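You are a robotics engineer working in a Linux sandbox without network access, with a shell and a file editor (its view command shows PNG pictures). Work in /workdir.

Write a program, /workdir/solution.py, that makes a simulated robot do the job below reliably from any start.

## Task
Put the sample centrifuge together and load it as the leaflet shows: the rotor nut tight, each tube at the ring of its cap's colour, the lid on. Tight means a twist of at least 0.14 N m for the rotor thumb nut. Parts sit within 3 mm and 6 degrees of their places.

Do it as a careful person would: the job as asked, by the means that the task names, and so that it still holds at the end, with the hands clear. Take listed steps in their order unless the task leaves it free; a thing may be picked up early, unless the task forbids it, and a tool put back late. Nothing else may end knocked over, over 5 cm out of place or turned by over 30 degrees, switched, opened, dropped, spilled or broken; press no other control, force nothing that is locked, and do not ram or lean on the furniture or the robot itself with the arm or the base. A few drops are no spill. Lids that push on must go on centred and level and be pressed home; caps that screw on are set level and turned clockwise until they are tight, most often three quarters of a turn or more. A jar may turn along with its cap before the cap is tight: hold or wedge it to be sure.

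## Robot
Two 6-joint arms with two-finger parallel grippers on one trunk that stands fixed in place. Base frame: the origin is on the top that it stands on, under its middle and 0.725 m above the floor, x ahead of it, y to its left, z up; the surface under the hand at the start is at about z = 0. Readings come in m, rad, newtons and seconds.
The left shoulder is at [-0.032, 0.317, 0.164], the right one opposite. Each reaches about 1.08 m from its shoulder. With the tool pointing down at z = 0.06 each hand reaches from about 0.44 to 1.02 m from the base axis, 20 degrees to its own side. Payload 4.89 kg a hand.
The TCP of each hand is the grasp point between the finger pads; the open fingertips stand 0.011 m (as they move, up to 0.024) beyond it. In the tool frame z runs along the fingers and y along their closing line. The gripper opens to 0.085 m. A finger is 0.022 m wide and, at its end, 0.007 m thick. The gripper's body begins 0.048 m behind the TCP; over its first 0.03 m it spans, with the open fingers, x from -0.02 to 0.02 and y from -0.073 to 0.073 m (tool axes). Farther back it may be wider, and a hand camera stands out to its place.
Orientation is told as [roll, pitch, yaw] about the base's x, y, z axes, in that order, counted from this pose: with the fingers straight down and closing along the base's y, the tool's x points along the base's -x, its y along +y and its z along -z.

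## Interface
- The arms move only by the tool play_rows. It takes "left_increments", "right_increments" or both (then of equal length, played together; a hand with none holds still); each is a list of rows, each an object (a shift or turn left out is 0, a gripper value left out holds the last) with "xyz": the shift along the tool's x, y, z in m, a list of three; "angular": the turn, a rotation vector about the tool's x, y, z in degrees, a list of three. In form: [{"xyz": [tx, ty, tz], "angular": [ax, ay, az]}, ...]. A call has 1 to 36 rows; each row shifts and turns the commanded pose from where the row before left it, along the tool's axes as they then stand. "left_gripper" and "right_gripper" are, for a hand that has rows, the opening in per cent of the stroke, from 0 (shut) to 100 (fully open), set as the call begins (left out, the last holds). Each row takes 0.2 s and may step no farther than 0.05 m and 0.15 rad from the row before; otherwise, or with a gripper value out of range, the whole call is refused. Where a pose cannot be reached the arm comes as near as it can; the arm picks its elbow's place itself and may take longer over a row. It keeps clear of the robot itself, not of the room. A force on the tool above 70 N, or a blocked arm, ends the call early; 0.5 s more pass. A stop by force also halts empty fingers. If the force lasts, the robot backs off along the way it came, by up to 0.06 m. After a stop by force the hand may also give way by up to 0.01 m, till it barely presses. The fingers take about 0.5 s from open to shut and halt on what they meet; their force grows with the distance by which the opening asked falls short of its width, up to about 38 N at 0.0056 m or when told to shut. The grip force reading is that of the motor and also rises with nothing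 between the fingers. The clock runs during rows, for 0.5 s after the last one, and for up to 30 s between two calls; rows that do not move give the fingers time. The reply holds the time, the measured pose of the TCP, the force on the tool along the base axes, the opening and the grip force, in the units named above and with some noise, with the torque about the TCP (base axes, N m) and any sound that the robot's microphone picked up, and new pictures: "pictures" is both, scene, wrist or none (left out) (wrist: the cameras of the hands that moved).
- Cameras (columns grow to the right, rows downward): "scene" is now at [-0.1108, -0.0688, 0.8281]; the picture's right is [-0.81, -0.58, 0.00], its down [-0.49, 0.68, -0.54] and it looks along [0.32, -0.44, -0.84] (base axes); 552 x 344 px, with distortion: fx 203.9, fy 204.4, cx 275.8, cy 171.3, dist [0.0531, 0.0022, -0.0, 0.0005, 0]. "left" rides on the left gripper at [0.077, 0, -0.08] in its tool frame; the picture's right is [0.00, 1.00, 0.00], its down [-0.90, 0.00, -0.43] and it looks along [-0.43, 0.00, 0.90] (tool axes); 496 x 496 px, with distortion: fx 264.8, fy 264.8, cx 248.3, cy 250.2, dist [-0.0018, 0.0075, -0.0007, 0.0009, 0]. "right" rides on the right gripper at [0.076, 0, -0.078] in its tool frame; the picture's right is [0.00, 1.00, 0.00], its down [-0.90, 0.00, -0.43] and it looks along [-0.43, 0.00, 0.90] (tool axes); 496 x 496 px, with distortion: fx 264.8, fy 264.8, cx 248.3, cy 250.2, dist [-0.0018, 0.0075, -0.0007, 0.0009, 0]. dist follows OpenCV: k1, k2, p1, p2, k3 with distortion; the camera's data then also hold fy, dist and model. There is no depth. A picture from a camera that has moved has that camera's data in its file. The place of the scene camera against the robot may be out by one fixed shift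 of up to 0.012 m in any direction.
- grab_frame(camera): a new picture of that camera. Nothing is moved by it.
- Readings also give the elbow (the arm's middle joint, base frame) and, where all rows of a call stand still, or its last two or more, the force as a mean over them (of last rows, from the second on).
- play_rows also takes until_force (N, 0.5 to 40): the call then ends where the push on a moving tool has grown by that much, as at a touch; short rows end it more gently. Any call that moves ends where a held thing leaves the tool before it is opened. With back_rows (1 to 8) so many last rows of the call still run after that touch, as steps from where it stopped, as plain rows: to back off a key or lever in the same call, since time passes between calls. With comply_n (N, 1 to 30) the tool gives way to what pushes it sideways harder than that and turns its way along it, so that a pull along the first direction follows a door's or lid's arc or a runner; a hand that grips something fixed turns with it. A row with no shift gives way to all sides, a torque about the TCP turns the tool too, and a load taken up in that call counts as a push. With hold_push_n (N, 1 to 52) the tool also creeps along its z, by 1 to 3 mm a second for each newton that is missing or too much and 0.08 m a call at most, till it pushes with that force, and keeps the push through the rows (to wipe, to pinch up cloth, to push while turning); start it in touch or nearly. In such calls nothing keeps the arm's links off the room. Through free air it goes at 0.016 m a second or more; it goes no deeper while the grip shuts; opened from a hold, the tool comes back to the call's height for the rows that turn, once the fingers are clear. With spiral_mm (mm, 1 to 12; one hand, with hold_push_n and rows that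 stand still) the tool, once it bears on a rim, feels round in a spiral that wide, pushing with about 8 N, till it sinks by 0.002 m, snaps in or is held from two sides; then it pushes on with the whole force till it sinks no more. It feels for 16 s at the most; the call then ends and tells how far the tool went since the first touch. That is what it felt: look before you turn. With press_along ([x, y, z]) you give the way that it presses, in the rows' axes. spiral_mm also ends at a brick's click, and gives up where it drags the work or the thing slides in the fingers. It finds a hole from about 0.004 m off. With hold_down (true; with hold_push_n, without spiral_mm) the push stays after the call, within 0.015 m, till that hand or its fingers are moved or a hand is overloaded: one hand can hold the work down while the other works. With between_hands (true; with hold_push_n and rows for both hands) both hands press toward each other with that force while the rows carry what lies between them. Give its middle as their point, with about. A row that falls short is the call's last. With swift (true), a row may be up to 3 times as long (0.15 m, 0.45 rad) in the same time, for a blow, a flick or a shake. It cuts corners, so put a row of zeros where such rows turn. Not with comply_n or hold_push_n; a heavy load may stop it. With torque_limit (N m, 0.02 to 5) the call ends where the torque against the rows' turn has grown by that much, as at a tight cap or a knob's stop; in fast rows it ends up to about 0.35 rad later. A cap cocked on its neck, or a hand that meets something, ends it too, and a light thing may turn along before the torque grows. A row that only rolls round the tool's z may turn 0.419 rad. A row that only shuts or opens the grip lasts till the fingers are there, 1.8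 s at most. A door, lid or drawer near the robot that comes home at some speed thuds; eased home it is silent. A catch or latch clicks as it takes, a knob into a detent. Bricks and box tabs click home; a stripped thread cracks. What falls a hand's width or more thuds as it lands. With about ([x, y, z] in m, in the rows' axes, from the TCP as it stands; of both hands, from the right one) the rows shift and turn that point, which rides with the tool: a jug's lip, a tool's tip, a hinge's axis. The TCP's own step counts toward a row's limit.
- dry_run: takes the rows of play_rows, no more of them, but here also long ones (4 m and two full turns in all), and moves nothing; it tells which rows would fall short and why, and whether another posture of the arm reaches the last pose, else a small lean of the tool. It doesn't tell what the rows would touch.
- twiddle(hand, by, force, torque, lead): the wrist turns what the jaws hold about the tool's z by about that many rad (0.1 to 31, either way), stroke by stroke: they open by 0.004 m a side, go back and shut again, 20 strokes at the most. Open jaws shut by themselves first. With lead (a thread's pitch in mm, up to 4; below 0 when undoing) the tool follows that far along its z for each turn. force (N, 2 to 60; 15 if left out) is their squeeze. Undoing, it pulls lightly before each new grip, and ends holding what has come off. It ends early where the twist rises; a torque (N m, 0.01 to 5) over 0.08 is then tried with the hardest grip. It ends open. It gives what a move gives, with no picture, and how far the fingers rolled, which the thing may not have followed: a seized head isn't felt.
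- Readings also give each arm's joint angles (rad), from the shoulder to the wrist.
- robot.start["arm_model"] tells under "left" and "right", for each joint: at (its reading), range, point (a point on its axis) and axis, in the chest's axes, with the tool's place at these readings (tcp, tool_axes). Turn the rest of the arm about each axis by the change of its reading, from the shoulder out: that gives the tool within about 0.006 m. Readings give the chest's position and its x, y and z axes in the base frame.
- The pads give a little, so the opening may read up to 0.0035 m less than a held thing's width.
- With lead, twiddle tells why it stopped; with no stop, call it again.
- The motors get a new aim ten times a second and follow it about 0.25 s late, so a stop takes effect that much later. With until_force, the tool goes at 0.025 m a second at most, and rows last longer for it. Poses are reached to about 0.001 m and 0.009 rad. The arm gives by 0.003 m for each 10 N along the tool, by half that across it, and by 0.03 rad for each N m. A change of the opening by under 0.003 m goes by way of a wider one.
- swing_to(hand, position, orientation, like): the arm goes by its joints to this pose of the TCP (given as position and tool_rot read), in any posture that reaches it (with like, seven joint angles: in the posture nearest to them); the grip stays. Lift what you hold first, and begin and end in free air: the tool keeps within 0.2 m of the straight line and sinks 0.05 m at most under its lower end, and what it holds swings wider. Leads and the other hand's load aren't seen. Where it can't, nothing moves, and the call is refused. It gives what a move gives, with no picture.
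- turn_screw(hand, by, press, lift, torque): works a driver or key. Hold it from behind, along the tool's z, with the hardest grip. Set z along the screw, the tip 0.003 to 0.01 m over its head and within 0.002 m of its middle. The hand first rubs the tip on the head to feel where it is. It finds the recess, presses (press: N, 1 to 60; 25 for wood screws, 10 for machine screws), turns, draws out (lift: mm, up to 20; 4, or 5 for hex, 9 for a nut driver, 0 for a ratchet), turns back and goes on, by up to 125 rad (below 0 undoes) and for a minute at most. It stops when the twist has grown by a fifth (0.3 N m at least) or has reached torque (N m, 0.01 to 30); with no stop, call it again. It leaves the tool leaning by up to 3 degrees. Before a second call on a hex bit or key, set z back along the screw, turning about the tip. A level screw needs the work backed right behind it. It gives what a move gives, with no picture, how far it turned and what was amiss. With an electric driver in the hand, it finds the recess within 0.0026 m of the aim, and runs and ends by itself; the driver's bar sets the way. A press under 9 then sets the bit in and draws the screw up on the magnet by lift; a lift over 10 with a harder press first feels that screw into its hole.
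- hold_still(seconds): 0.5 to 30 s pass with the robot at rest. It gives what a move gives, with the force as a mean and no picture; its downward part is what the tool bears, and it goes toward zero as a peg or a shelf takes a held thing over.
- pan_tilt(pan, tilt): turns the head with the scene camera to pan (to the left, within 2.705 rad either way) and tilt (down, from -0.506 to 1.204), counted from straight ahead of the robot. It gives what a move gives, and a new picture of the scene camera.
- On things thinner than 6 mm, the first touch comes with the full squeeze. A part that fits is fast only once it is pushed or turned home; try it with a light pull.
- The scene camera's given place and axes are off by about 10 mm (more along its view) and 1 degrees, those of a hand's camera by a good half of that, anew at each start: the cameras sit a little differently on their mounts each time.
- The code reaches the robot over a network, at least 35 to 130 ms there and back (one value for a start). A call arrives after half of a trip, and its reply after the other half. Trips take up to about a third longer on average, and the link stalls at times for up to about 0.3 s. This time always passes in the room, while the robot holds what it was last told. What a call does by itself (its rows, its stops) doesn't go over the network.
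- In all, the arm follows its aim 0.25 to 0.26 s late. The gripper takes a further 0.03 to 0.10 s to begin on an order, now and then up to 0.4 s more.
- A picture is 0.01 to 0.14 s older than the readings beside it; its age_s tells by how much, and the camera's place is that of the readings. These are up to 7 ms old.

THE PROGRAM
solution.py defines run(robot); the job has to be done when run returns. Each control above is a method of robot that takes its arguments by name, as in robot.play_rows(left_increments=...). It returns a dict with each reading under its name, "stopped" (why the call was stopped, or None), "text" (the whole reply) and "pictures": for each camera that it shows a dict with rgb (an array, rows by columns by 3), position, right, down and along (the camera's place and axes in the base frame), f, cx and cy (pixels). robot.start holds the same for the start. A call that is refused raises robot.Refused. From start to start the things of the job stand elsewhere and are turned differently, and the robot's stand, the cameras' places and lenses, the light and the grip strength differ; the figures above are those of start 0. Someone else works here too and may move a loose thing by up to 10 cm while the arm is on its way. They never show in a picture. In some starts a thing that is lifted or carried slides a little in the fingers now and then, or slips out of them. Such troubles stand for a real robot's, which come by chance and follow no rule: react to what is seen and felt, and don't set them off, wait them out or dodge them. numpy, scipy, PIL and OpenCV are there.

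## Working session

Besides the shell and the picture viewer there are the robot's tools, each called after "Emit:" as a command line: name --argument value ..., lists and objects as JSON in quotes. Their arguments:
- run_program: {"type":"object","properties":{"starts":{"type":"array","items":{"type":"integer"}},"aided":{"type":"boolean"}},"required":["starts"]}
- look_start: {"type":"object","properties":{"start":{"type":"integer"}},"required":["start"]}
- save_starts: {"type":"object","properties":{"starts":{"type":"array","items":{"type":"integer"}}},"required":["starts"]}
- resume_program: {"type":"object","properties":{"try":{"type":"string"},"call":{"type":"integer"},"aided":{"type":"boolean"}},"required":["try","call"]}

Start 0 reads:
time: 0.0
left_position: [0.3848, -0.0523, 0.3361]
left_tool_rot: [0.0, 0.0, 0.0]
left_force: [-0.1, 0.4, -0.7]
left_ft_torque: [-0.01, 0.01, 0.03]
left_width: 0.0854
left_grasp_force: 0.1
left_joint angles: [0.733, 0.155, 0.0, 1.431, 1.585, 1.571, 0.733]
left_elbow: [0.1058, 0.3725, 0.5857]
right_position: [0.2079, -0.9188, 0.364]
right_tool_rot: [0.0, 0.0, 0.0]
right_force: [0.1, 0.0, -0.7]
right_ft_torque: [-0.03, 0.0, -0.02]
right_width: 0.085
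right_grasp_force: 0.0
right_joint angles: [-1.545, 0.026, 0.0, 1.501, 1.527, 1.571, -1.545]
right_elbow: [0.0689, -0.4305, 0.5908]
chest position: [-0.0001, -0.0, 0.164]
chest axes: [[1.0, 0.0004, 0.0], [-0.0004, 1.0, 0.0], [0.0, 0.0, 1.0]]
head pan, tilt: [-0.949, 0.998]
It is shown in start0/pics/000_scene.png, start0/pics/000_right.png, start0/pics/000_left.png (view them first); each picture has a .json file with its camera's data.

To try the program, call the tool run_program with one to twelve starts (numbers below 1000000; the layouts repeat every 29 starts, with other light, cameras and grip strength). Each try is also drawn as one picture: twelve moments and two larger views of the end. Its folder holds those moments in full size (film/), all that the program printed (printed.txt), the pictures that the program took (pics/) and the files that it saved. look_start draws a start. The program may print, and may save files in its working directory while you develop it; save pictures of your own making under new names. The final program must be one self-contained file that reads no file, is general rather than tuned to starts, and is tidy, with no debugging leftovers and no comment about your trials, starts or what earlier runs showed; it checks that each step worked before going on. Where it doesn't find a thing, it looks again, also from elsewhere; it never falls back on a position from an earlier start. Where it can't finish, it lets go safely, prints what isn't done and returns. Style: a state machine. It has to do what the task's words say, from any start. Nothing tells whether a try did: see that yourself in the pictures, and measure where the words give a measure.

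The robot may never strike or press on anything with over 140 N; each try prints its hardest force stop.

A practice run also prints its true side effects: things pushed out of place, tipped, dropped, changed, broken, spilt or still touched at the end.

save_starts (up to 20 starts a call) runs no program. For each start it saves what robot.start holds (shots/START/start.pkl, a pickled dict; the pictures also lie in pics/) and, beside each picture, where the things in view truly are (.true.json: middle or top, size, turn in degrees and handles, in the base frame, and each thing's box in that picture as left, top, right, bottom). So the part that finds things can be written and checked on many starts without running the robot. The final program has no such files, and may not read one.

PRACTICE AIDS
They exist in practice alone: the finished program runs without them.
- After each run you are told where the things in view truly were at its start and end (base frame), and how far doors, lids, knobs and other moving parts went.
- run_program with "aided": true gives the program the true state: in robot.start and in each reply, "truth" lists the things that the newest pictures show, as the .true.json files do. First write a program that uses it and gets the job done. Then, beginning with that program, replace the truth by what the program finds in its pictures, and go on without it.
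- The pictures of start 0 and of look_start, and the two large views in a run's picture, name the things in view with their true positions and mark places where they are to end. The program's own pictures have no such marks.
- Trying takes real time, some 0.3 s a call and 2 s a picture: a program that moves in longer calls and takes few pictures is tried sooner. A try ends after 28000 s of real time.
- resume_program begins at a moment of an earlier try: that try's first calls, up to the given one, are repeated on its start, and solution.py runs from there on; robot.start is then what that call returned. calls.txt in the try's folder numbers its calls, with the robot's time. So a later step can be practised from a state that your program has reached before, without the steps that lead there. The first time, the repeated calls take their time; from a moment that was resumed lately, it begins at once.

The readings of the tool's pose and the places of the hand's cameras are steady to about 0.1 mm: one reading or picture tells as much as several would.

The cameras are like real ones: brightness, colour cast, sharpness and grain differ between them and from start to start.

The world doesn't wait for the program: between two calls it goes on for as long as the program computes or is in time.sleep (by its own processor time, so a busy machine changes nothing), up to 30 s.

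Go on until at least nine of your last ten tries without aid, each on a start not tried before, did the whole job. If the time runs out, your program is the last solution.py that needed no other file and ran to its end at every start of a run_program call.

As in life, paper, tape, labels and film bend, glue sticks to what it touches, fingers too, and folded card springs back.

```bash
cd /workdir; ls -laR . | head -60; for f in start0/pics/*.json; do echo $f; cat $f; echo; done; nproc; free -g; python3 -c "import cv2, scipy, numpy; print(cv2.__version__, scipy.__version__, numpy.__version__)"
```

```text
.:
total 16
drwxr-xr-x  4 agent agent 4096 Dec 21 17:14 .
drwxr-xr-x 22 root  root  4096 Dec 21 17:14 ..
drwxr-xr-x  2 agent agent 4096 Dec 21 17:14 pics
drwxr-xr-x  3 agent agent 4096 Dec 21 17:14 start0

./pics:
total 8
drwxr-xr-x 2 agent agent 4096 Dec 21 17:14 .
drwxr-xr-x 4 agent agent 4096 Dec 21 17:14 ..

./start0:
total 12
drwxr-xr-x 3 agent agent 4096 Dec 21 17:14 .
drwxr-xr-x 4 agent agent 4096 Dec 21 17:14 ..
drwxr-xr-x 2 agent agent 4096 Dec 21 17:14 pics

./start0/pics:
total 896
drwxr-xr-x 2 agent agent   4096 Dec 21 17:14 .
drwxr-xr-x 3 agent agent   4096 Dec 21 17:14 ..
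-rw-r--r-- 1 agent agent    276 Jan  1  1970 000_left.json
-rw-r--r-- 1 agent agent 313427 Jan  1  1970 000_left.png
-rw-r--r-- 1 agent agent    277 Jan  1  1970 000_right.json
-rw-r--r-- 1 agent agent 302167 Jan  1  1970 000_right.png
-rw-r--r-- 1 agent agent    276 Jan  1  1970 000_scene.json
-rw-r--r-- 1 agent agent 275121 Jan  1  1970 000_scene.png
start0/pics/000_left.json
{"position": [0.3068, -0.0517, 0.4153], "right": [-0.0015, 1.0, -0.0004], "down": [0.9026, 0.0015, 0.4304], "along": [0.4304, 0.0002, -0.9026], "f": 264.8, "cx": 248.3, "cy": 250.2, "fy": 264.8, "dist": [-0.0018, 0.0075, -0.0007, 0.0009, 0], "model": "radial", "age_s": 0.092}
start0/pics/000_right.json
{"position": [0.1318, -0.9179, 0.4421], "right": [-0.0007, 1.0, -0.0006], "down": [0.9025, 0.0008, 0.4308], "along": [0.4308, -0.0002, -0.9025], "f": 264.8, "cx": 248.3, "cy": 250.2, "fy": 264.8, "dist": [-0.0018, 0.0075, -0.0007, 0.0009, 0], "model": "radial", "age_s": 0.088}
start0/pics/000_scene.json
{"position": [-0.1108, -0.0688, 0.8281], "right": [-0.8129, -0.5824, 0.0], "down": [-0.4895, 0.6832, -0.5418], "along": [0.3156, -0.4405, -0.8405], "f": 203.9, "cx": 275.8, "cy": 171.3, "fy": 204.4, "dist": [0.0531, 0.0022, -0.0, 0.0005, 0], "model": "radial", "age_s": 0.092}
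2
               total        used        free      shared  buff/cache   available
Mem:               3           0           3           0           0           3
Swap:              0           0           0
4.12.0 1.16.1 2.3.5
```

View /workdir/start0/pics/000_scene.png

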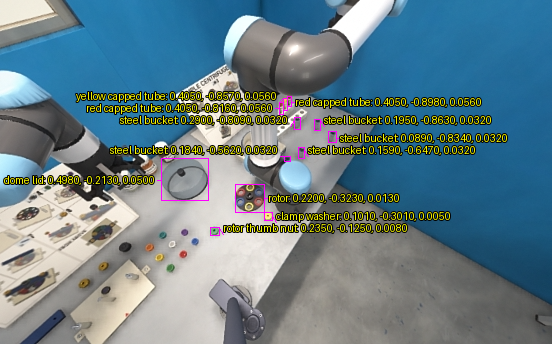

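View /workdir/start0/pics/000_right.png

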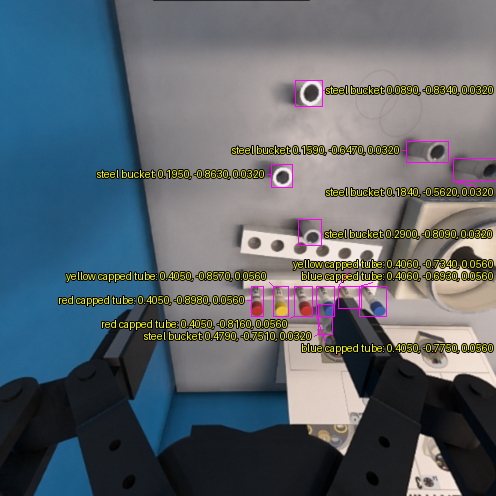

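View /workdir/start0/pics/000_left.png

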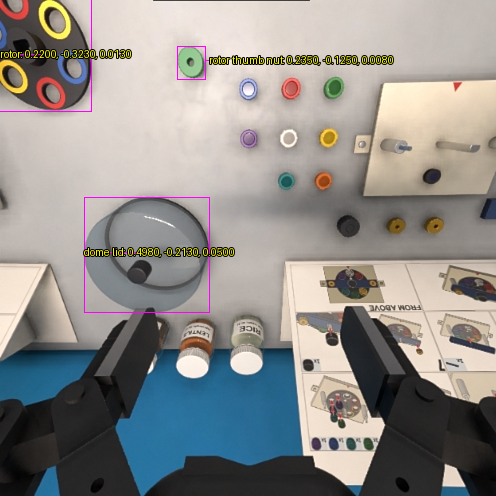

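Emit:
save_starts --starts '[0,1,2,3,4,5,6,7,8,9,10,11,12,13,14]'

```text
shots/0: start.pkl, pics/000_scene.true.json, pics/000_right.true.json, pics/000_left.true.json
shots/1: start.pkl, pics/000_scene.true.json, pics/000_right.true.json, pics/000_left.true.json
shots/2: start.pkl, pics/000_scene.true.json, pics/000_right.true.json, pics/000_left.true.json
shots/3: start.pkl, pics/000_scene.true.json, pics/000_right.true.json, pics/000_left.true.json
shots/4: start.pkl, pics/000_scene.true.json, pics/000_right.true.json, pics/000_left.true.json
shots/5: start.pkl, pics/000_scene.true.json, pics/000_right.true.json, pics/000_left.true.json
shots/6: start.pkl, pics/000_scene.true.json, pics/000_right.true.json, pics/000_left.true.json
shots/7: start.pkl, pics/000_scene.true.json, pics/000_right.true.json, pics/000_left.true.json
shots/8: start.pkl, pics/000_scene.true.json, pics/000_right.true.json, pics/000_left.true.json
shots/9: start.pkl, pics/000_scene.true.json, pics/000_right.true.json, pics/000_left.true.json
shots/10: start.pkl, pics/000_scene.true.json, pics/000_right.true.json, pics/000_left.true.json
shots/11: start.pkl, pics/000_scene.true.json, pics/000_right.true.json, pics/000_left.true.json
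shots/12: start.pkl, pics/000_scene.true.json, pics/000_right.true.json, pics/000_left.true.json
shots/13: start.pkl, pics/000_scene.true.json, pics/000_right.true.json, pics/000_left.true.json
shots/14: start.pkl, pics/000_scene.true.json, pics/000_right.true.json, pics/000_left.true.json
```

Emit:
look_start --start 1

```text
time: 0.0
left_position: [0.561, -0.0153, 0.3331]
left_tool_rot: [0.0, 0.0, 0.0]
left_force: [0.6, -0.2, -0.1]
left_ft_torque: [-0.04, -0.01, -0.01]
left_width: 0.0851
left_grasp_force: 0.0
left_joint angles: [0.513, 0.382, 0.0, 1.147, 1.529, 1.571, 0.513]
left_elbow: [0.1951, 0.3347, 0.5576]
right_position: [0.3453, -0.8399, 0.4121]
right_tool_rot: [0.0, 0.0, 0.0]
right_force: [0.1, -0.9, 1.2]
right_ft_torque: [-0.02, -0.03, -0.03]
right_width: 0.085
right_grasp_force: 0.1
right_joint angles: [-1.243, 0.007, 0.0, 1.398, 1.405, 1.571, -1.243]
right_elbow: [0.0679, -0.4193, 0.5885]
chest position: [0.0, -0.0001, 0.164]
chest axes: [[1.0, 0.0004, 0.0], [-0.0004, 1.0, 0.0], [0.0, 0.0, 1.0]]
head pan, tilt: [-0.799, 1.066]
pictures: runs/002_start1/pics/000_scene.png, runs/002_start1/pics/000_right.png, runs/002_start1/pics/000_left.png
```

Emit:
save_starts --starts '[15,16,17,18,19,20,21,22,23,24,25,26,27,28]'

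```text
shots/15: start.pkl, pics/000_scene.true.json, pics/000_right.true.json, pics/000_left.true.json
shots/16: start.pkl, pics/000_scene.true.json, pics/000_right.true.json, pics/000_left.true.json
shots/17: start.pkl, pics/000_scene.true.json, pics/000_right.true.json, pics/000_left.true.json
shots/18: start.pkl, pics/000_scene.true.json, pics/000_right.true.json, pics/000_left.true.json
shots/19: start.pkl, pics/000_scene.true.json, pics/000_right.true.json, pics/000_left.true.json
shots/20: start.pkl, pics/000_scene.true.json, pics/000_right.true.json, pics/000_left.true.json
shots/21: start.pkl, pics/000_scene.true.json, pics/000_right.true.json, pics/000_left.true.json
shots/22: start.pkl, pics/000_scene.true.json, pics/000_right.true.json, pics/000_left.true.json
shots/23: start.pkl, pics/000_scene.true.json, pics/000_right.true.json, pics/000_left.true.json
shots/24: start.pkl, pics/000_scene.true.json, pics/000_right.true.json, pics/000_left.true.json
shots/25: start.pkl, pics/000_scene.true.json, pics/000_right.true.json, pics/000_left.true.json
shots/26: start.pkl, pics/000_scene.true.json, pics/000_right.true.json, pics/000_left.true.json
shots/27: start.pkl, pics/000_scene.true.json, pics/000_right.true.json, pics/000_left.true.json
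shots/28: start.pkl, pics/000_scene.true.json, pics/000_right.true.json, pics/000_left.true.json
```

```bash
cd /workdir; ls shots/0 shots/0/pics; cat shots/0/pics/000_scene.true.json | head -c 5000; python3 -c "
import pickle
d=pickle.load(open('shots/0/start.pkl','rb'))
for k,v in d.items():
    if k=='pictures':
        print({c:{kk:(vv if kk!='rgb' else vv.shape) for kk,vv in p.items()} for c,p in v.items()})
    else: print(k,repr(v)[:2500])
"
```

```text
shots/0:
pics
start.pkl

shots/0/pics:
000_left.json
000_left.png
000_left.true.json
000_right.json
000_right.png
000_right.true.json
000_scene.json
000_scene.png
000_scene.true.json
{"time_s": 0.0, "things": [{"name": "rotor", "centre": [0.22, -0.323, 0.013], "size": [0.132, 0.132, 0.026], "yaw": -83.0, "tilt": 0, "foot_top_z": [0.0, 0.026], "box": [235, 184, 264, 212]}, {"name": "clamp washer", "centre": [0.101, -0.301, 0.005], "size": [0.032, 0.03, 0.009], "yaw": 31.0, "tilt": 0, "foot_top_z": [0.0, 0.009], "box": [264, 212, 272, 220]}, {"name": "steel bucket", "centre": [0.29, -0.809, 0.032], "size": [0.028, 0.027, 0.063], "yaw": -92.0, "tilt": 0, "foot_top_z": [0.0, 0.063], "box": [294, 117, 300, 129]}, {"name": "red capped tube", "centre": [0.405, -0.816, 0.056], "size": [0.02, 0.02, 0.1], "yaw": -90.0, "tilt": 0, "foot_top_z": [0.006, 0.106], "box": [279, 102, 283, 114]}, {"name": "steel bucket", "centre": [0.184, -0.562, 0.032], "size": [0.028, 0.027, 0.063], "yaw": 45.0, "tilt": 0, "foot_top_z": [0.0, 0.063], "box": [284, 156, 290, 161]}, {"name": "blue capped tube", "centre": [0.406, -0.693, 0.056], "size": [0.02, 0.02, 0.1], "yaw": -90.0, "tilt": 0, "foot_top_z": [0.006, 0.106]}, {"name": "steel bucket", "centre": [0.479, -0.751, 0.032], "size": [0.028, 0.027, 0.063], "yaw": -99.0, "tilt": 0, "foot_top_z":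 [0.0, 0.063]}, {"name": "yellow capped tube", "centre": [0.406, -0.734, 0.056], "size": [0.02, 0.02, 0.1], "yaw": -90.0, "tilt": 0, "foot_top_z": [0.006, 0.106]}, {"name": "steel bucket", "centre": [0.089, -0.834, 0.032], "size": [0.028, 0.027, 0.063], "yaw": -161.0, "tilt": 0, "foot_top_z": [0.0, 0.063], "box": [328, 131, 336, 142]}, {"name": "red capped tube", "centre": [0.405, -0.898, 0.056], "size": [0.02, 0.02, 0.1], "yaw": -90.0, "tilt": 0, "foot_top_z": [0.006, 0.106], "box": [287, 96, 291, 106]}, {"name": "steel bucket", "centre": [0.195, -0.863, 0.032], "size": [0.028, 0.027, 0.063], "yaw": 123.0, "tilt": 0, "foot_top_z": [0.0, 0.063], "box": [314, 119, 320, 130]}, {"name": "blue capped tube", "centre": [0.405, -0.775, 0.056], "size": [0.02, 0.02, 0.1], "yaw": -90.0, "tilt": 0, "foot_top_z": [0.006, 0.106]}, {"name": "steel bucket", "centre": [0.159, -0.647, 0.032], "size": [0.028, 0.027, 0.063], "yaw": -174.0, "tilt": 0, "foot_top_z": [0.0, 0.063], "box": [298, 147, 304, 158]}, {"name": "yellow capped tube", "centre": [0.405, -0.857, 0.056], "size": [0.02, 0.02, 0.1], "yaw": -90.0, "tilt": 0, "foot_top_z": [0.006, 0.106], "box": [283, 98, 287, 110]}, {"name": "dome lid", "centre": [0.498, -0.213, 0.05], "size": [0.177, 0.177, 0.1], "yaw": 35.0, "tilt": 0, "foot_top_z": [0.0, 0.1], "box": [161, 158, 208, 200]}, {"name": "rotor thumb nut", "centre": [0.235, -0.125, 0.008], "size": [0.032, 0.03, 0.016], "yaw": -56.0, "tilt": 0, "foot_top_z": [0.0, 0.016], "box": [210, 227, 219, 235]}]}stopped None
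text 'time: 0.0\nleft_position: [0.3848, -0.0523, 0.3361]\nleft_tool_rot: [0.0, 0.0, 0.0]\nleft_force: [-0.1, 0.4, -0.7]\nleft_ft_torque: [-0.01, 0.01, 0.03]\nleft_width: 0.0854\nleft_grasp_force: 0.1\nleft_joint angles: [0.733, 0.155, 0.0, 1.431, 1.585, 1.571, 0.733]\nleft_elbow: [0.1058, 0.3725, 0.5857]\nright_position: [0.2079, -0.9188, 0.364]\nright_tool_rot: [0.0, 0.0, 0.0]\nright_force: [0.1, 0.0, -0.7]\nright_ft_torque: [-0.03, 0.0, -0.02]\nright_width: 0.085\nright_grasp_force: 0.0\nright_joint angles: [-1.545, 0.026, 0.0, 1.501, 1.527, 1.571, -1.545]\nright_elbow: [0.0689, -0.4305, 0.5908]\nchest position: [-0.0001, -0.0, 0.164]\nchest axes: [[1.0, 0.0004, 0.0], [-0.0004, 1.0, 0.0], [0.0, 0.0, 1.0]]\nhead pan, tilt: [-0.949, 0.998]'
time 0.0
left_position [0.3848, -0.0523, 0.3361]
left_tool_rot [0.0, 0.0, 0.0]
left_force [-0.1, 0.4, -0.7]
left_ft_torque [-0.01, 0.01, 0.03]
left_width 0.0854
left_grasp_force 0.1
left_joint angles [0.733, 0.155, 0.0, 1.431, 1.585, 1.571, 0.733]
left_elbow [0.1058, 0.3725, 0.5857]
right_position [0.2079, -0.9188, 0.364]
right_tool_rot [0.0, 0.0, 0.0]
right_force [0.1, 0.0, -0.7]
right_ft_torque [-0.03, 0.0, -0.02]
right_width 0.085
right_grasp_force 0.0
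right_joint angles [-1.545, 0.026, 0.0, 1.501, 1.527, 1.571, -1.545]
right_elbow [0.0689, -0.4305, 0.5908]
chest position [-0.0001, -0.0, 0.164]
chest axes [[1.0, 0.0004, 0.0], [-0.0004, 1.0, 0.0], [0.0, 0.0, 1.0]]
head pan, tilt [-0.949, 0.998]
{'scene': {'position': array([-0.1108, -0.0688,  0.8281]), 'right': array([-0.8129, -0.5824,  0.    ]), 'down': array([-0.4895,  0.6832, -0.5418]), 'along': array([ 0.3156, -0.4405, -0.8405]), 'f': 203.9, 'cx': 275.8, 'cy': 171.3, 'fy': 204.4, 'dist': array([ 0.0531,  0.0022, -0.    ,  0.0005,  0.    ]), 'model': 'radial', 'age_s': 0.092, 'rgb': (344, 552, 3)}, 'right': {'position': array([ 0.1318, -0.9179,  0.4421]), 'right': array([-7.e-04,  1.e+00, -6.e-04]), 'down': array([9.025e-01, 8.000e-04, 4.308e-01]), 'along': array([ 4.308e-01, -2.000e-04, -9.025e-01]), 'f': 264.8, 'cx': 248.3, 'cy': 250.2, 'fy': 264.8, 'dist': array([-0.0018,  0.0075, -0.0007,  0.0009,  0.    ]), 'model': 'radial', 'age_s': 0.088, 'rgb': (496, 496, 3)}, 'left': {'position': array([ 0.3068, -0.0517,  0.4153]), 'right': array([-1.5e-03,  1.0e+00, -4.0e-04]), 'down': array([0.9026, 0.0015, 0.4304]), 'along': array([ 4.304e-01,  2.000e-04, -9.026e-01]), 'f': 264.8, 'cx': 248.3, 'cy': 250.2, 'fy': 264.8, 'dist': array([-0.0018,  0.0075, -0.0007,  0.0009,  0.    ]), 'model': 'radial', 'age_s': 0.092, 'rgb': (496, 496, 3)}}
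arm_model {'left': {'at': [0.73234, 0.15464, 0.0, 1.43117, 1.58563, 1.5708, 0.73269], 'range': [[-2.96706, 2.96706], [-1.65806, 1.95477], [0.0, 0.0], [0.03491, 2.86234], [-1.15192, 4.76475], [-2.96706, 2.96706], [-3.05433, 3.05433]], 'point': [[0.06, 0.42, 0.0], [-0.0323, 0.3174, 0.0], [-0.0323, 0.3174, 0.0], [0.104, 0.3711, 0.42], [0.3954, 0.109, 0.4141], [0.3105, 0.0146, 0.4141], [0.3849, -0.0523, 0.3141]], 'axis': [[0.0, 0.0, -1.0], [0.6686, 0.7436, 0.0], [0.0, 0.0, 0.0], [0.6686, 0.7436, 0.0], [-0.6686, -0.7436, 0.0], [0.7436, -0.6686, 0.0], [0.0001, 0.0, 1.0]], 'slides': [False, False, False, False, False, False, False], 'tcp': [0.3849, -0.0523, 0.1721], 'tool_axes': [[-1.0, -0.0004, 0.0001], [-0.0004, 1.0, 0.0], [-0.0001, 0.0, -1.0]]}, 'right': {'at': [-1.54392, 0.02635, 0.0, 1.50063, 1.52716, 1.5708, -1.54392], 'range': [[-2.96706, 2.96706], [-1.65806, 1.95477], [0.0, 0.0], [0.03491, 2.86234], [-1.15192, 4.76475], [-2.96706, 2.96706], [-3.05433, 3.05433]], 'point': [[0.06, -0.42, 0.0], [0.198, -0.4163, 0.0], [0.198, -0.4163, 0.0], [0.0673, -0.431, 0.4249], [0.0778, -0.8225, 0.442], [0.2047, -0.8191, 0.442], [0.2074, -0.9191, 0.3421]], 'axis': [[0.0, 0.0, 1.0], [0.9996, 0.0268, 0.0], [0.0, 0.0, 0.0], [0.9996, 0.0268, 0.0], [-0.9996, -0.0268, 0.0], [-0.0268, 0.9996, -0.0002], [0.0001, -0.0002, -1.0]], 'slides': [False, False, False, False, False, False, False], 'tcp': [0.2074, -0.9191, 0.2], 'tool_axes': [[-1.0, 0.0001, -0.0001], [0.0001, 1.0, -0.0002], [0.0001, -0.0002, -1.0]]}}
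```

```bash
cd /workdir; cat > montage.py <<'E'
import sys, cv2, numpy as np
def montage(files, cols, out, scale=1.0, labels=None):
    ims=[cv2.imread(f) if isinstance(f,str) else f for f in files]
    if scale!=1: ims=[cv2.resize(i,None,fx=scale,fy=scale,interpolation=cv2.INTER_CUBIC if scale>1 else cv2.INTER_AREA) for i in ims]
    h=max(i.shape[0] for i in ims); w=max(i.shape[1] for i in ims)
    rows=(len(ims)+cols-1)//cols
    M=np.zeros((rows*h,cols*w,3),np.uint8)
    for k,i in enumerate(ims):
        i=i.copy()
        if labels: cv2.putText(i,str(labels[k]),(4,16),0,0.55,(0,255,255),2)
        M[k//cols*h:k//cols*h+i.shape[0],k%cols*w:k%cols*w+i.shape[1]]=i
    cv2.imwrite(out,M)
if __name__=='__main__':
    montage(sys.argv[4:],int(sys.argv[1]),sys.argv[3],float(sys.argv[2]),[f.split('/')[-1][:-4] for f in sys.argv[4:]])
E
python3 -c "
from montage import *
montage([f'shots/{i}/pics/000_scene.png' for i in range(9)],3,'m.png',1,list(range(9)))
"
python3 - <<'E'
import json,pickle,numpy as np
for s in range(29):
    d=pickle.load(open(f'shots/{s}/start.pkl','rb'))
    T={}
    for c in ['scene','left','right']:
        for t in json.load(open(f'shots/{s}/pics/000_{c}.true.json'))['things']:
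            T[(t['name'],tuple(t['centre']))]=t
    o=[f"{k[0].split()[-1][:3]}({k[1][0]:.2f},{k[1][1]:.2f})" for k in sorted(T) if 'tube' not in k[0] and 'bucket' not in k[0]]
    b=np.array([k[1] for k in T if 'bucket' in k[0]]); u=np.array([k[1] for k in T if 'tube' in k[0]])
    print(s,' '.join(o),'B',len(b),b[:,:2].min(0),b[:,:2].max(0),'T',len(u),u[:,:2].mean(0).round(2))
E
```

```text
0 was(0.10,-0.30) lid(0.50,-0.21) rot(0.22,-0.32) nut(0.23,-0.12) B 6 [ 0.089 -0.863] [ 0.479 -0.562] T 6 [ 0.41 -0.8 ]
1 was(0.18,-0.35) lid(0.44,-0.20) rot(0.16,-0.21) nut(0.28,-0.09) B 6 [ 0.143 -0.851] [ 0.486 -0.533] T 6 [ 0.36 -0.68]
2 bas(0.33,-0.04) lea(0.58,-0.16) was(0.07,0.20) lid(0.51,0.22) rot(0.29,0.20) nut(0.21,0.38) B 4 [ 0.11  -0.529] [ 0.46  -0.061] T 6 [ 0.35 -0.31]
3 lea(0.52,-0.10) lid(0.39,0.27) rot(0.17,0.23) nut(0.17,0.37) B 6 [ 0.089 -0.395] [ 0.406 -0.001] T 6 [ 0.29 -0.23]
4 lea(0.60,-0.59) was(0.27,-0.11) lid(0.48,-0.17) jar(0.68,0.04) rot(0.14,-0.27) nut(0.30,-0.03) B 4 [ 0.088 -0.854] [ 0.508 -0.68 ] T 6 [ 0.38 -0.7 ]
5 lea(0.57,-0.13) was(0.23,0.23) lid(0.44,0.28) rot(0.05,0.15) nut(0.20,0.29) B 5 [ 0.127 -0.309] [ 0.412 -0.022] T 6 [ 0.32 -0.24]
6 was(0.16,-0.08) lid(0.48,0.24) rot(0.25,0.23) nut(0.40,0.38) B 6 [ 0.146 -0.457] [ 0.468 -0.081] T 6 [ 0.37 -0.24]
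7 was(0.12,0.09) lid(0.46,0.26) rot(0.21,0.23) nut(0.19,0.36) B 6 [ 0.053 -0.425] [ 0.458 -0.071] T 6 [ 0.3  -0.25]
8 was(0.33,0.41) lid(0.54,0.26) rot(0.18,0.23) nut(0.35,0.23) B 6 [ 0.117 -0.404] [0.464 0.074] T 6 [ 0.37 -0.24]
9 was(0.33,-0.18) lid(0.49,-0.05) rot(0.19,-0.08) nut(0.23,0.06) B 6 [ 0.069 -0.807] [ 0.436 -0.288] T 6 [ 0.34 -0.58]
10 was(0.19,0.31) lid(0.51,0.26) rot(0.22,0.16) nut(0.34,0.23) B 5 [ 0.127 -0.354] [ 0.473 -0.143] T 7 [ 0.35 -0.34]
11 lea(0.61,-0.46) was(0.15,-0.06) jar(0.68,-0.05) lid(0.51,-0.11) rot(0.30,-0.13) nut(0.22,0.02) B 4 [ 0.181 -0.757] [ 0.472 -0.306] T 6 [ 0.33 -0.58]
12 was(0.24,0.35) lid(0.51,0.21) rot(0.29,0.16) nut(0.07,0.26) B 6 [ 0.334 -0.493] [0.503 0.077] T 6 [ 0.37 -0.31]
13 was(0.20,0.36) lid(0.45,0.33) rot(0.19,0.23) nut(0.27,0.36) B 6 [ 0.145 -0.335] [0.464 0.1  ] T 6 [ 0.34 -0.26]
14 lea(0.57,-0.12) was(0.09,0.30) lid(0.43,0.20) rot(0.21,0.16) nut(0.20,0.38) B 5 [ 0.149 -0.512] [0.471 0.044] T 6 [ 0.29 -0.32]
15 was(0.24,0.39) lid(0.48,0.19) rot(0.20,0.17) nut(0.33,0.32) B 6 [ 0.148 -0.448] [ 0.452 -0.086] T 6 [ 0.37 -0.28]
16 was(0.22,0.33) lid(0.48,0.21) rot(0.21,0.17) nut(0.30,0.29) B 6 [ 0.105 -0.431] [ 0.538 -0.142] T 6 [ 0.37 -0.31]
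17 was(0.24,0.21) lid(0.46,0.25) rot(0.06,0.15) nut(0.30,0.37) B 6 [ 0.103 -0.272] [0.421 0.02 ] T 6 [ 0.28 -0.25]
18 was(0.37,0.34) lid(0.51,0.27) rot(0.28,0.23) nut(0.30,0.34) B 6 [ 0.103 -0.274] [0.489 0.018] T 6 [ 0.36 -0.24]
19 was(0.09,0.27) lid(0.47,0.26) rot(0.24,0.21) nut(0.25,0.34) B 6 [ 0.081 -0.269] [0.401 0.039] T 6 [ 0.32 -0.24]
20 was(0.51,-0.43) lid(0.52,-0.29) rot(0.30,-0.29) nut(0.37,-0.16) B 6 [ 0.128 -0.993] [ 0.538 -0.52 ] T 6 [ 0.36 -0.83]
21 lea(0.60,-0.30) was(0.12,0.19) lid(0.52,0.09) rot(0.26,0.10) nut(0.34,0.25) B 4 [ 0.204 -0.488] [ 0.471 -0.273] T 7 [ 0.36 -0.39]
22 bas(0.33,-0.44) lea(0.62,-0.55) lid(0.53,-0.12) jar(0.69,-0.06) jar(0.68,0.04) rot(0.28,-0.22) nut(0.30,-0.10) B 3 [ 0.41  -0.659] [ 0.486 -0.537] T 6 [ 0.34 -0.73]
23 was(0.29,-0.12) lid(0.49,-0.32) rot(0.27,-0.27) nut(0.50,-0.15) B 5 [ 0.078 -0.99 ] [ 0.371 -0.721] T 7 [ 0.34 -0.78]
24 was(0.21,0.30) lid(0.45,0.18) rot(0.19,0.16) nut(0.52,0.32) B 6 [ 0.132 -0.22 ] [0.491 0.096] T 6 [ 0.36 -0.33]
25 lea(0.63,-0.12) was(0.12,0.25) lid(0.50,0.25) rot(0.29,0.21) nut(0.23,0.34) B 5 [ 0.171 -0.301] [0.481 0.102] T 6 [ 0.34 -0.26]
26 was(0.18,0.34) lid(0.45,0.30) rot(0.17,0.21) nut(0.29,0.29) B 6 [ 0.091 -0.412] [ 0.425 -0.098] T 6 [ 0.29 -0.25]
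27 was(0.11,-0.29) lid(0.44,-0.28) jar(0.68,-0.06) rot(0.23,-0.32) nut(0.23,-0.19) B 5 [ 0.127 -0.848] [ 0.198 -0.584] T 6 [ 0.36 -0.83]
28 was(0.16,0.37) lid(0.48,0.18) rot(0.17,0.17) nut(0.48,0.33) B 6 [ 0.151 -0.45 ] [ 0.436 -0.044] T 6 [ 0.35 -0.28]
```

View /workdir/m.png

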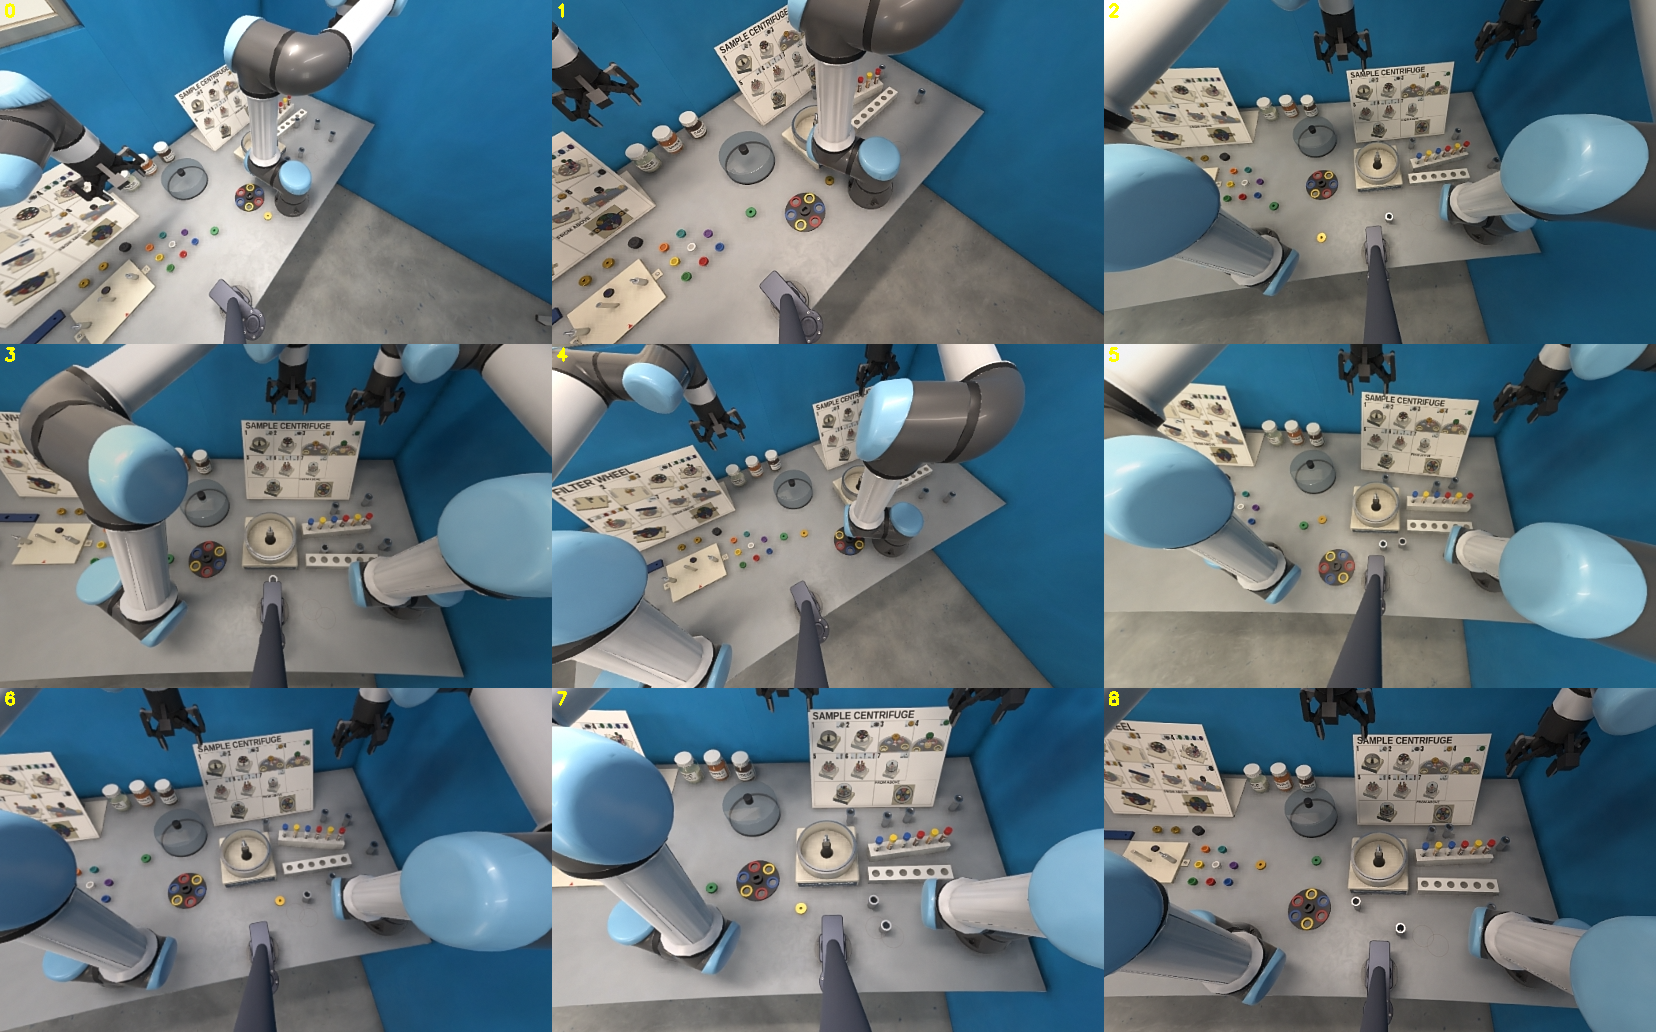

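```bash
cd /workdir; python3 - <<'E'
import json,pickle,numpy as np
seen=set()
for s in range(29):
    for c in ['scene','left','right']:
        for t in json.load(open(f'shots/{s}/pics/000_{c}.true.json'))['things']:
            if t['name'] not in seen or (s in (2,22) and ('base' in t['name'] or 'leaf' in t['name'])): print(s,c,t); seen.add(t['name'])
            if t['tilt']: print('tilt',s,t)
for s in range(29):
    d=pickle.load(open(f'shots/{s}/start.pkl','rb'))
    p=d['pictures']
    print(s,d['left_position'],d['right_position'],d['head pan, tilt'],p['scene']['position'].round(2),p['scene']['f'],p['left']['f'],p['left']['rgb'].shape[:2],p['scene']['rgb'].shape[:2], d['arm_model']['left']['point'][0], d['chest position'][2])
E
```

```text
0 scene {'name': 'rotor', 'centre': [0.22, -0.323, 0.013], 'size': [0.132, 0.132, 0.026], 'yaw': -83.0, 'tilt': 0, 'foot_top_z': [0.0, 0.026], 'box': [235, 184, 264, 212]}
0 scene {'name': 'clamp washer', 'centre': [0.101, -0.301, 0.005], 'size': [0.032, 0.03, 0.009], 'yaw': 31.0, 'tilt': 0, 'foot_top_z': [0.0, 0.009], 'box': [264, 212, 272, 220]}
0 scene {'name': 'steel bucket', 'centre': [0.29, -0.809, 0.032], 'size': [0.028, 0.027, 0.063], 'yaw': -92.0, 'tilt': 0, 'foot_top_z': [0.0, 0.063], 'box': [294, 117, 300, 129]}
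0 scene {'name': 'red capped tube', 'centre': [0.405, -0.816, 0.056], 'size': [0.02, 0.02, 0.1], 'yaw': -90.0, 'tilt': 0, 'foot_top_z': [0.006, 0.106], 'box': [279, 102, 283, 114]}
0 scene {'name': 'blue capped tube', 'centre': [0.406, -0.693, 0.056], 'size': [0.02, 0.02, 0.1], 'yaw': -90.0, 'tilt': 0, 'foot_top_z': [0.006, 0.106]}
0 scene {'name': 'yellow capped tube', 'centre': [0.406, -0.734, 0.056], 'size': [0.02, 0.02, 0.1], 'yaw': -90.0, 'tilt': 0, 'foot_top_z': [0.006, 0.106]}
0 scene {'name': 'dome lid', 'centre': [0.498, -0.213, 0.05], 'size': [0.177, 0.177, 0.1], 'yaw': 35.0, 'tilt': 0, 'foot_top_z': [0.0, 0.1], 'box': [161, 158, 208, 200]}
0 scene {'name': 'rotor thumb nut', 'centre': [0.235, -0.125, 0.008], 'size': [0.032, 0.03, 0.016], 'yaw': -56.0, 'tilt': 0, 'foot_top_z': [0.0, 0.016], 'box': [210, 227, 219, 235]}
2 scene {'name': 'centrifuge leaflet', 'centre': [0.581, -0.164, 0.133], 'size': [0.42, 0.193, 0.265], 'yaw': -89.0, 'tilt': 0, 'foot_top_z': [0.0, 0.265], 'box': [242, 61, 350, 143]}
2 scene {'name': 'centrifuge base', 'centre': [0.33, -0.04, 0.077], 'size': [0.19, 0.19, 0.154], 'yaw': -90.0, 'tilt': 0, 'foot_top_z': [0.0, 0.154], 'box': [249, 141, 299, 192]}
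2 left {'name': 'centrifuge leaflet', 'centre': [0.581, -0.164, 0.133], 'size': [0.42, 0.193, 0.265], 'yaw': -89.0, 'tilt': 0, 'foot_top_z': [0.0, 0.265], 'box': [-1, 172, 261, 359]}
2 left {'name': 'centrifuge base', 'centre': [0.33, -0.04, 0.077], 'size': [0.19, 0.19, 0.154], 'yaw': -90.0, 'tilt': 0, 'foot_top_z': [0.0, 0.154], 'box': [110, 0, 269, 139]}
2 right {'name': 'centrifuge leaflet', 'centre': [0.581, -0.164, 0.133], 'size': [0.42, 0.193, 0.265], 'yaw': -89.0, 'tilt': 0, 'foot_top_z': [0.0, 0.265], 'box': [268, 169, 499, 357]}
2 right {'name': 'centrifuge base', 'centre': [0.33, -0.04, 0.077], 'size': [0.19, 0.19, 0.154], 'yaw': -90.0, 'tilt': 0, 'foot_top_z': [0.0, 0.154], 'box': [424, -4, 503, 133]}
4 scene {'name': 'rice jar', 'centre': [0.68, 0.04, 0.048], 'size': [0.066, 0.066, 0.095], 'yaw': -104.0, 'tilt': 0, 'foot_top_z': [0.0, 0.095], 'box': [174, 120, 195, 142]}
10 scene {'name': 'tube holder', 'centre': [0.348, -0.338, 0.021], 'size': [0.25, 0.044, 0.042], 'yaw': -80.0, 'tilt': 0, 'foot_top_z': [0.0, 0.042], 'box': [322, 142, 397, 174]}
11 scene {'name': 'cocoa jar', 'centre': [0.68, -0.05, 0.048], 'size': [0.066, 0.066, 0.095], 'yaw': -76.0, 'tilt': 0, 'foot_top_z': [0.0, 0.095], 'box': [160, 109, 185, 137]}
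22 scene {'name': 'centrifuge base', 'centre': [0.33, -0.44, 0.077], 'size': [0.19, 0.19, 0.154], 'yaw': -90.0, 'tilt': 0, 'foot_top_z': [0.0, 0.154], 'box': [265, 141, 307, 191]}
22 scene {'name': 'centrifuge leaflet', 'centre': [0.624, -0.55, 0.133], 'size': [0.42, 0.193, 0.265], 'yaw': -90.0, 'tilt': 0, 'foot_top_z': [0.0, 0.265], 'box': [225, 55, 319, 152]}
22 scene {'name': 'lentils jar', 'centre': [0.688, -0.055, 0.048], 'size': [0.066, 0.066, 0.095], 'yaw': -90.0, 'tilt': 0, 'foot_top_z': [0.0, 0.095], 'box': [165, 140, 187, 164]}
22 left {'name': 'centrifuge base', 'centre': [0.33, -0.44, 0.077], 'size': [0.19, 0.19, 0.154], 'yaw': -90.0, 'tilt': 0, 'foot_top_z': [0.0, 0.154], 'box': [-5, -3, 68, 141]}
22 left {'name': 'centrifuge leaflet', 'centre': [0.624, -0.55, 0.133], 'size': [0.42, 0.193, 0.265], 'yaw': -90.0, 'tilt': 0, 'foot_top_z': [0.0, 0.265], 'box': [-1, 198, 113, 373]}
22 right {'name': 'centrifuge base', 'centre': [0.33, -0.44, 0.077], 'size': [0.19, 0.19, 0.154], 'yaw': -90.0, 'tilt': 0, 'foot_top_z': [0.0, 0.154], 'box': [171, 0, 350, 177]}
22 right {'name': 'centrifuge leaflet', 'centre': [0.624, -0.55, 0.133], 'size': [0.42, 0.193, 0.265], 'yaw': -90.0, 'tilt': 0, 'foot_top_z': [0.0, 0.265], 'box': [-3, 234, 358, 469]}
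23 scene {'name': 'bucket holder', 'centre': [0.265, -0.79, 0.016], 'size': [0.25, 0.044, 0.032], 'yaw': -90.0, 'tilt': 0, 'foot_top_z': [0.0, 0.032], 'box': [345, 114, 393, 148]}
0 [0.3848, -0.0523, 0.3361] [0.2079, -0.9188, 0.364] [-0.949, 0.998] [-0.11 -0.07  0.83] 203.9 264.8 (496, 496) (344, 552) [0.06, 0.42, 0.0] 0.164
1 [0.561, -0.0153, 0.3331] [0.3453, -0.8399, 0.4121] [-0.799, 1.066] [-0.11 -0.06  0.82] 265.3 264.8 (496, 496) (344, 552) [0.06, 0.42, 0.0] 0.164
2 [0.4736, 0.0329, 0.3977] [0.4858, -0.411, 0.3888] [-0.117, 1.124] [-0.09 -0.01  0.82] 204.5 264.8 (496, 496) (344, 552) [0.06, 0.42, 0.0] 0.1639
3 [0.5588, -0.0495, 0.321] [0.5132, -0.2819, 0.3209] [0.007, 1.087] [-0.08  0.    0.82] 230.1 264.8 (496, 496) (344, 552) [0.06, 0.42, 0.0] 0.1641
4 [0.5608, -0.0101, 0.3224] [0.5201, -0.5675, 0.3544] [-0.525, 1.096] [-0.09 -0.04  0.82] 197.9 264.8 (496, 496) (344, 552) [0.06, 0.42, 0.0] 0.1641
5 [0.4733, 0.0372, 0.3945] [0.4191, -0.3732, 0.3601] [0.037, 1.162] [-0.09  0.    0.82] 216.7 264.8 (496, 496) (344, 552) [0.06, 0.42, 0.0] 0.1642
6 [0.5447, 0.1341, 0.3558] [0.4451, -0.3414, 0.3478] [-0.168, 1.096] [-0.09 -0.01  0.82] 237.5 264.8 (496, 496) (344, 552) [0.06, 0.42, 0.0] 0.1641
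7 [0.5532, 0.0922, 0.3324] [0.452, -0.3322, 0.3595] [-0.009, 1.133] [-0.09 -0.    0.82] 274.8 264.8 (496, 496) (344, 552) [0.06, 0.42, 0.0] 0.1641
8 [0.4656, 0.0926, 0.4113] [0.4378, -0.3506, 0.3343] [0.021, 1.075] [-0.08  0.    0.82] 259.0 264.8 (496, 496) (344, 552) [0.06, 0.42, 0.0] 0.164
9 [0.3821, -0.0696, 0.4089] [0.4527, -0.5833, 0.3921] [-0.737, 1.103] [-0.1  -0.05  0.82] 243.5 264.8 (496, 496) (344, 552) [0.06, 0.42, 0.0] 0.1639
10 [0.4728, 0.0439, 0.3941] [0.381, -0.4116, 0.3176] [-0.122, 1.096] [-0.08 -0.01  0.82] 264.1 264.8 (496, 496) (344, 552) [0.06, 0.42, 0.0] 0.1638
11 [0.5595, -0.0391, 0.3439] [0.3986, -0.4703, 0.3313] [-0.534, 1.059] [-0.09 -0.04  0.82] 259.9 264.8 (496, 496) (344, 552) [0.06, 0.42, 0.0] 0.164
12 [0.5578, 0.0578, 0.3703] [0.4039, -0.389, 0.3304] [-0.216, 1.145] [-0.09 -0.02  0.82] 230.7 264.8 (496, 496) (344, 552) [0.06, 0.42, 0.0] 0.1641
13 [0.634, 0.2671, 0.308] [0.5683, -0.2489, 0.3325] [0.131, 1.082] [-0.08  0.01  0.82] 239.2 264.8 (496, 496) (344, 552) [0.06, 0.42, 0.0] 0.1641
14 [0.4746, -0.0156, 0.4129] [0.3529, -0.4361, 0.3726] [-0.176, 1.147] [-0.09 -0.01  0.82] 269.3 264.8 (496, 496) (344, 552) [0.06, 0.42, 0.0] 0.1641
15 [0.4747, -0.0004, 0.3954] [0.3984, -0.3949, 0.3783] [-0.243, 1.143] [-0.09 -0.02  0.82] 218.8 264.8 (496, 496) (344, 552) [0.06, 0.42, 0.0] 0.1641
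16 [0.4748, -0.0021, 0.39] [0.404, -0.3891, 0.3973] [-0.122, 1.084] [-0.08 -0.01  0.82] 241.2 264.8 (496, 496) (344, 552) [0.06, 0.42, 0.0] 0.164
17 [0.4672, 0.085, 0.3783] [0.4121, -0.3808, 0.3852] [0.058, 1.143] [-0.09  0.    0.82] 243.8 264.8 (496, 496) (344, 552) [0.06, 0.42, 0.0] 0.164
18 [0.5537, 0.0888, 0.3709] [0.4995, -0.2557, 0.3606] [-0.019, 1.084] [-0.08 -0.    0.82] 252.0 264.8 (496, 496) (344, 552) [0.06, 0.42, 0.0] 0.164
19 [0.539, 0.1561, 0.3794] [0.4712, -0.3632, 0.3196] [0.115, 1.101] [-0.09  0.01  0.82] 273.1 264.8 (496, 496) (344, 552) [0.06, 0.42, 0.0] 0.1639
20 [0.4686, -0.0747, 0.4096] [0.2041, -0.7971, 0.4141] [-0.869, 0.916] [-0.1  -0.07  0.84] 261.4 264.8 (496, 496) (344, 552) [0.06, 0.42, 0.0] 0.1643
21 [0.5566, -0.0708, 0.3195] [0.4068, -0.4824, 0.3226] [-0.436, 1.143] [-0.1  -0.03  0.82] 216.4 264.8 (496, 496) (344, 552) [0.06, 0.42, 0.0] 0.1638
22 [0.4729, -0.0415, 0.4146] [0.4313, -0.4528, 0.341] [-0.62, 1.0] [-0.09 -0.05  0.83] 228.4 264.8 (496, 496) (344, 552) [0.06, 0.42, 0.0] 0.1639
23 [0.4745, -0.0186, 0.3997] [0.2076, -0.9205, 0.3157] [-0.606, 1.011] [-0.09 -0.05  0.83] 230.1 264.8 (496, 496) (344, 552) [0.06, 0.42, 0.0] 0.1641
24 [0.4637, 0.1025, 0.3862] [0.4893, -0.2744, 0.3883] [-0.209, 1.101] [-0.09 -0.02  0.82] 247.6 264.8 (496, 496) (344, 552) [0.06, 0.42, 0.0] 0.1641
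25 [0.5549, 0.0811, 0.3771] [0.5442, -0.3658, 0.3565] [-0.01, 1.073] [-0.08 -0.    0.82] 233.0 264.8 (496, 496) (344, 552) [0.06, 0.42, 0.0] 0.1639
26 [0.5496, 0.1116, 0.3393] [0.4443, -0.3427, 0.3926] [-0.003, 1.107] [-0.09 -0.    0.82] 257.7 264.8 (496, 496) (344, 552) [0.06, 0.42, 0.0] 0.1641
27 [0.5609, -0.0154, 0.3163] [0.208, -0.9135, 0.3209] [-0.894, 0.937] [-0.1  -0.07  0.83] 231.3 264.8 (496, 496) (344, 552) [0.06, 0.42, 0.0] 0.1639
28 [0.5609, -0.0125, 0.3358] [0.4014, -0.3924, 0.4001] [0.019, 1.094] [-0.08  0.    0.82] 271.9 264.8 (496, 496) (344, 552) [0.06, 0.42, 0.0] 0.1642
```

```bash
cd /workdir; mkdir -p dev; cat > dev/lib.py <<'E'
import math, pickle
import numpy as np
import cv2
from scipy.spatial.transform import Rotation as Rot
R0=np.diag([-1.,1.,-1.])
def rpy(r,p,y): return Rot.from_euler('xyz',[r,p,y]).as_matrix()@R0
class Bot:
    def __init__(s,robot):
        s.r=robot; s.last=dict(robot.start); s.n=0
    def upd(s,d):
        s.last.update(d); return d
    def pose(s,h):
        return np.array(s.last[h+'_position'],float), rpy(*s.last[h+'_tool_rot'])
    def rows(s,p,R,p1,R1,step=0.045,astep=0.14):
        rv=Rot.from_matrix(R.T@R1).as_rotvec()
        n=max(1,int(math.ceil(max(np.linalg.norm(p1-p)/step,np.linalg.norm(rv)/astep))))
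        out=[]; Rk=R
        for k in range(n):
            out.append({'xyz':[float(v) for v in Rk.T@(p1-p)/n],'angular':[float(v) for v in np.degrees(rv/n)]})
            Rk=Rk@Rot.from_rotvec(rv/n).as_matrix()
        return out
    def move(s,h,p1,R1=None,step=0.045,grip=None,**kw):
        p,R=s.pose(h)
        if R1 is None: R1=R
        p1=np.array(p1,float)
        rows=s.rows(p,R,p1,R1,step)
        while rows:
            a={h+'_increments':rows[:36]}; rows=rows[36:]
            if grip is not None: a[h+'_gripper']=grip
            d=s.upd(s.r.play_rows(**a,**kw))
            if d['stopped']: print('STOP',d['stopped']); break
        return d
    def snap(s,cam,name=None):
        d=s.r.grab_frame(camera=cam)
        p=d['pictures'][cam]
        if name: pickle.dump(d,open(name+'.pkl','wb'))
        return p
E
cat > dev/t1.py <<'E'
def run(robot):
    b=Bot(robot)
    d=b.move('left',[0.47,0.3,0.40]); print(d['text'])
    R=rpy(0,-0.45,0)
    for y in (-0.26,-0.16,-0.06):
        d=b.move('right',[0.50,y,0.30],R); 
        b.snap('right')
    print(d['text'])
    for y in (-0.06,-0.16,-0.26):
        d=b.move('right',[0.47,y,0.22],R); 
        b.snap('right')
    b.move('right',[0.42,-0.26,0.25],rpy(0,0,0))
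    b.snap('right')
    b.move('right',[0.33,-0.04,0.22],rpy(0,0,0))
    b.snap('right')
    b.move('right',[0.33,-0.04,0.30],rpy(0,0,0))
    b.move('right',[0.29,0.2,0.25],rpy(0,0,0))
    d=robot.grab_frame(camera='right'); print(d['text']); print(d.keys())
E
cat dev/lib.py dev/t1.py > solution.py
```

```text
(no output)
```

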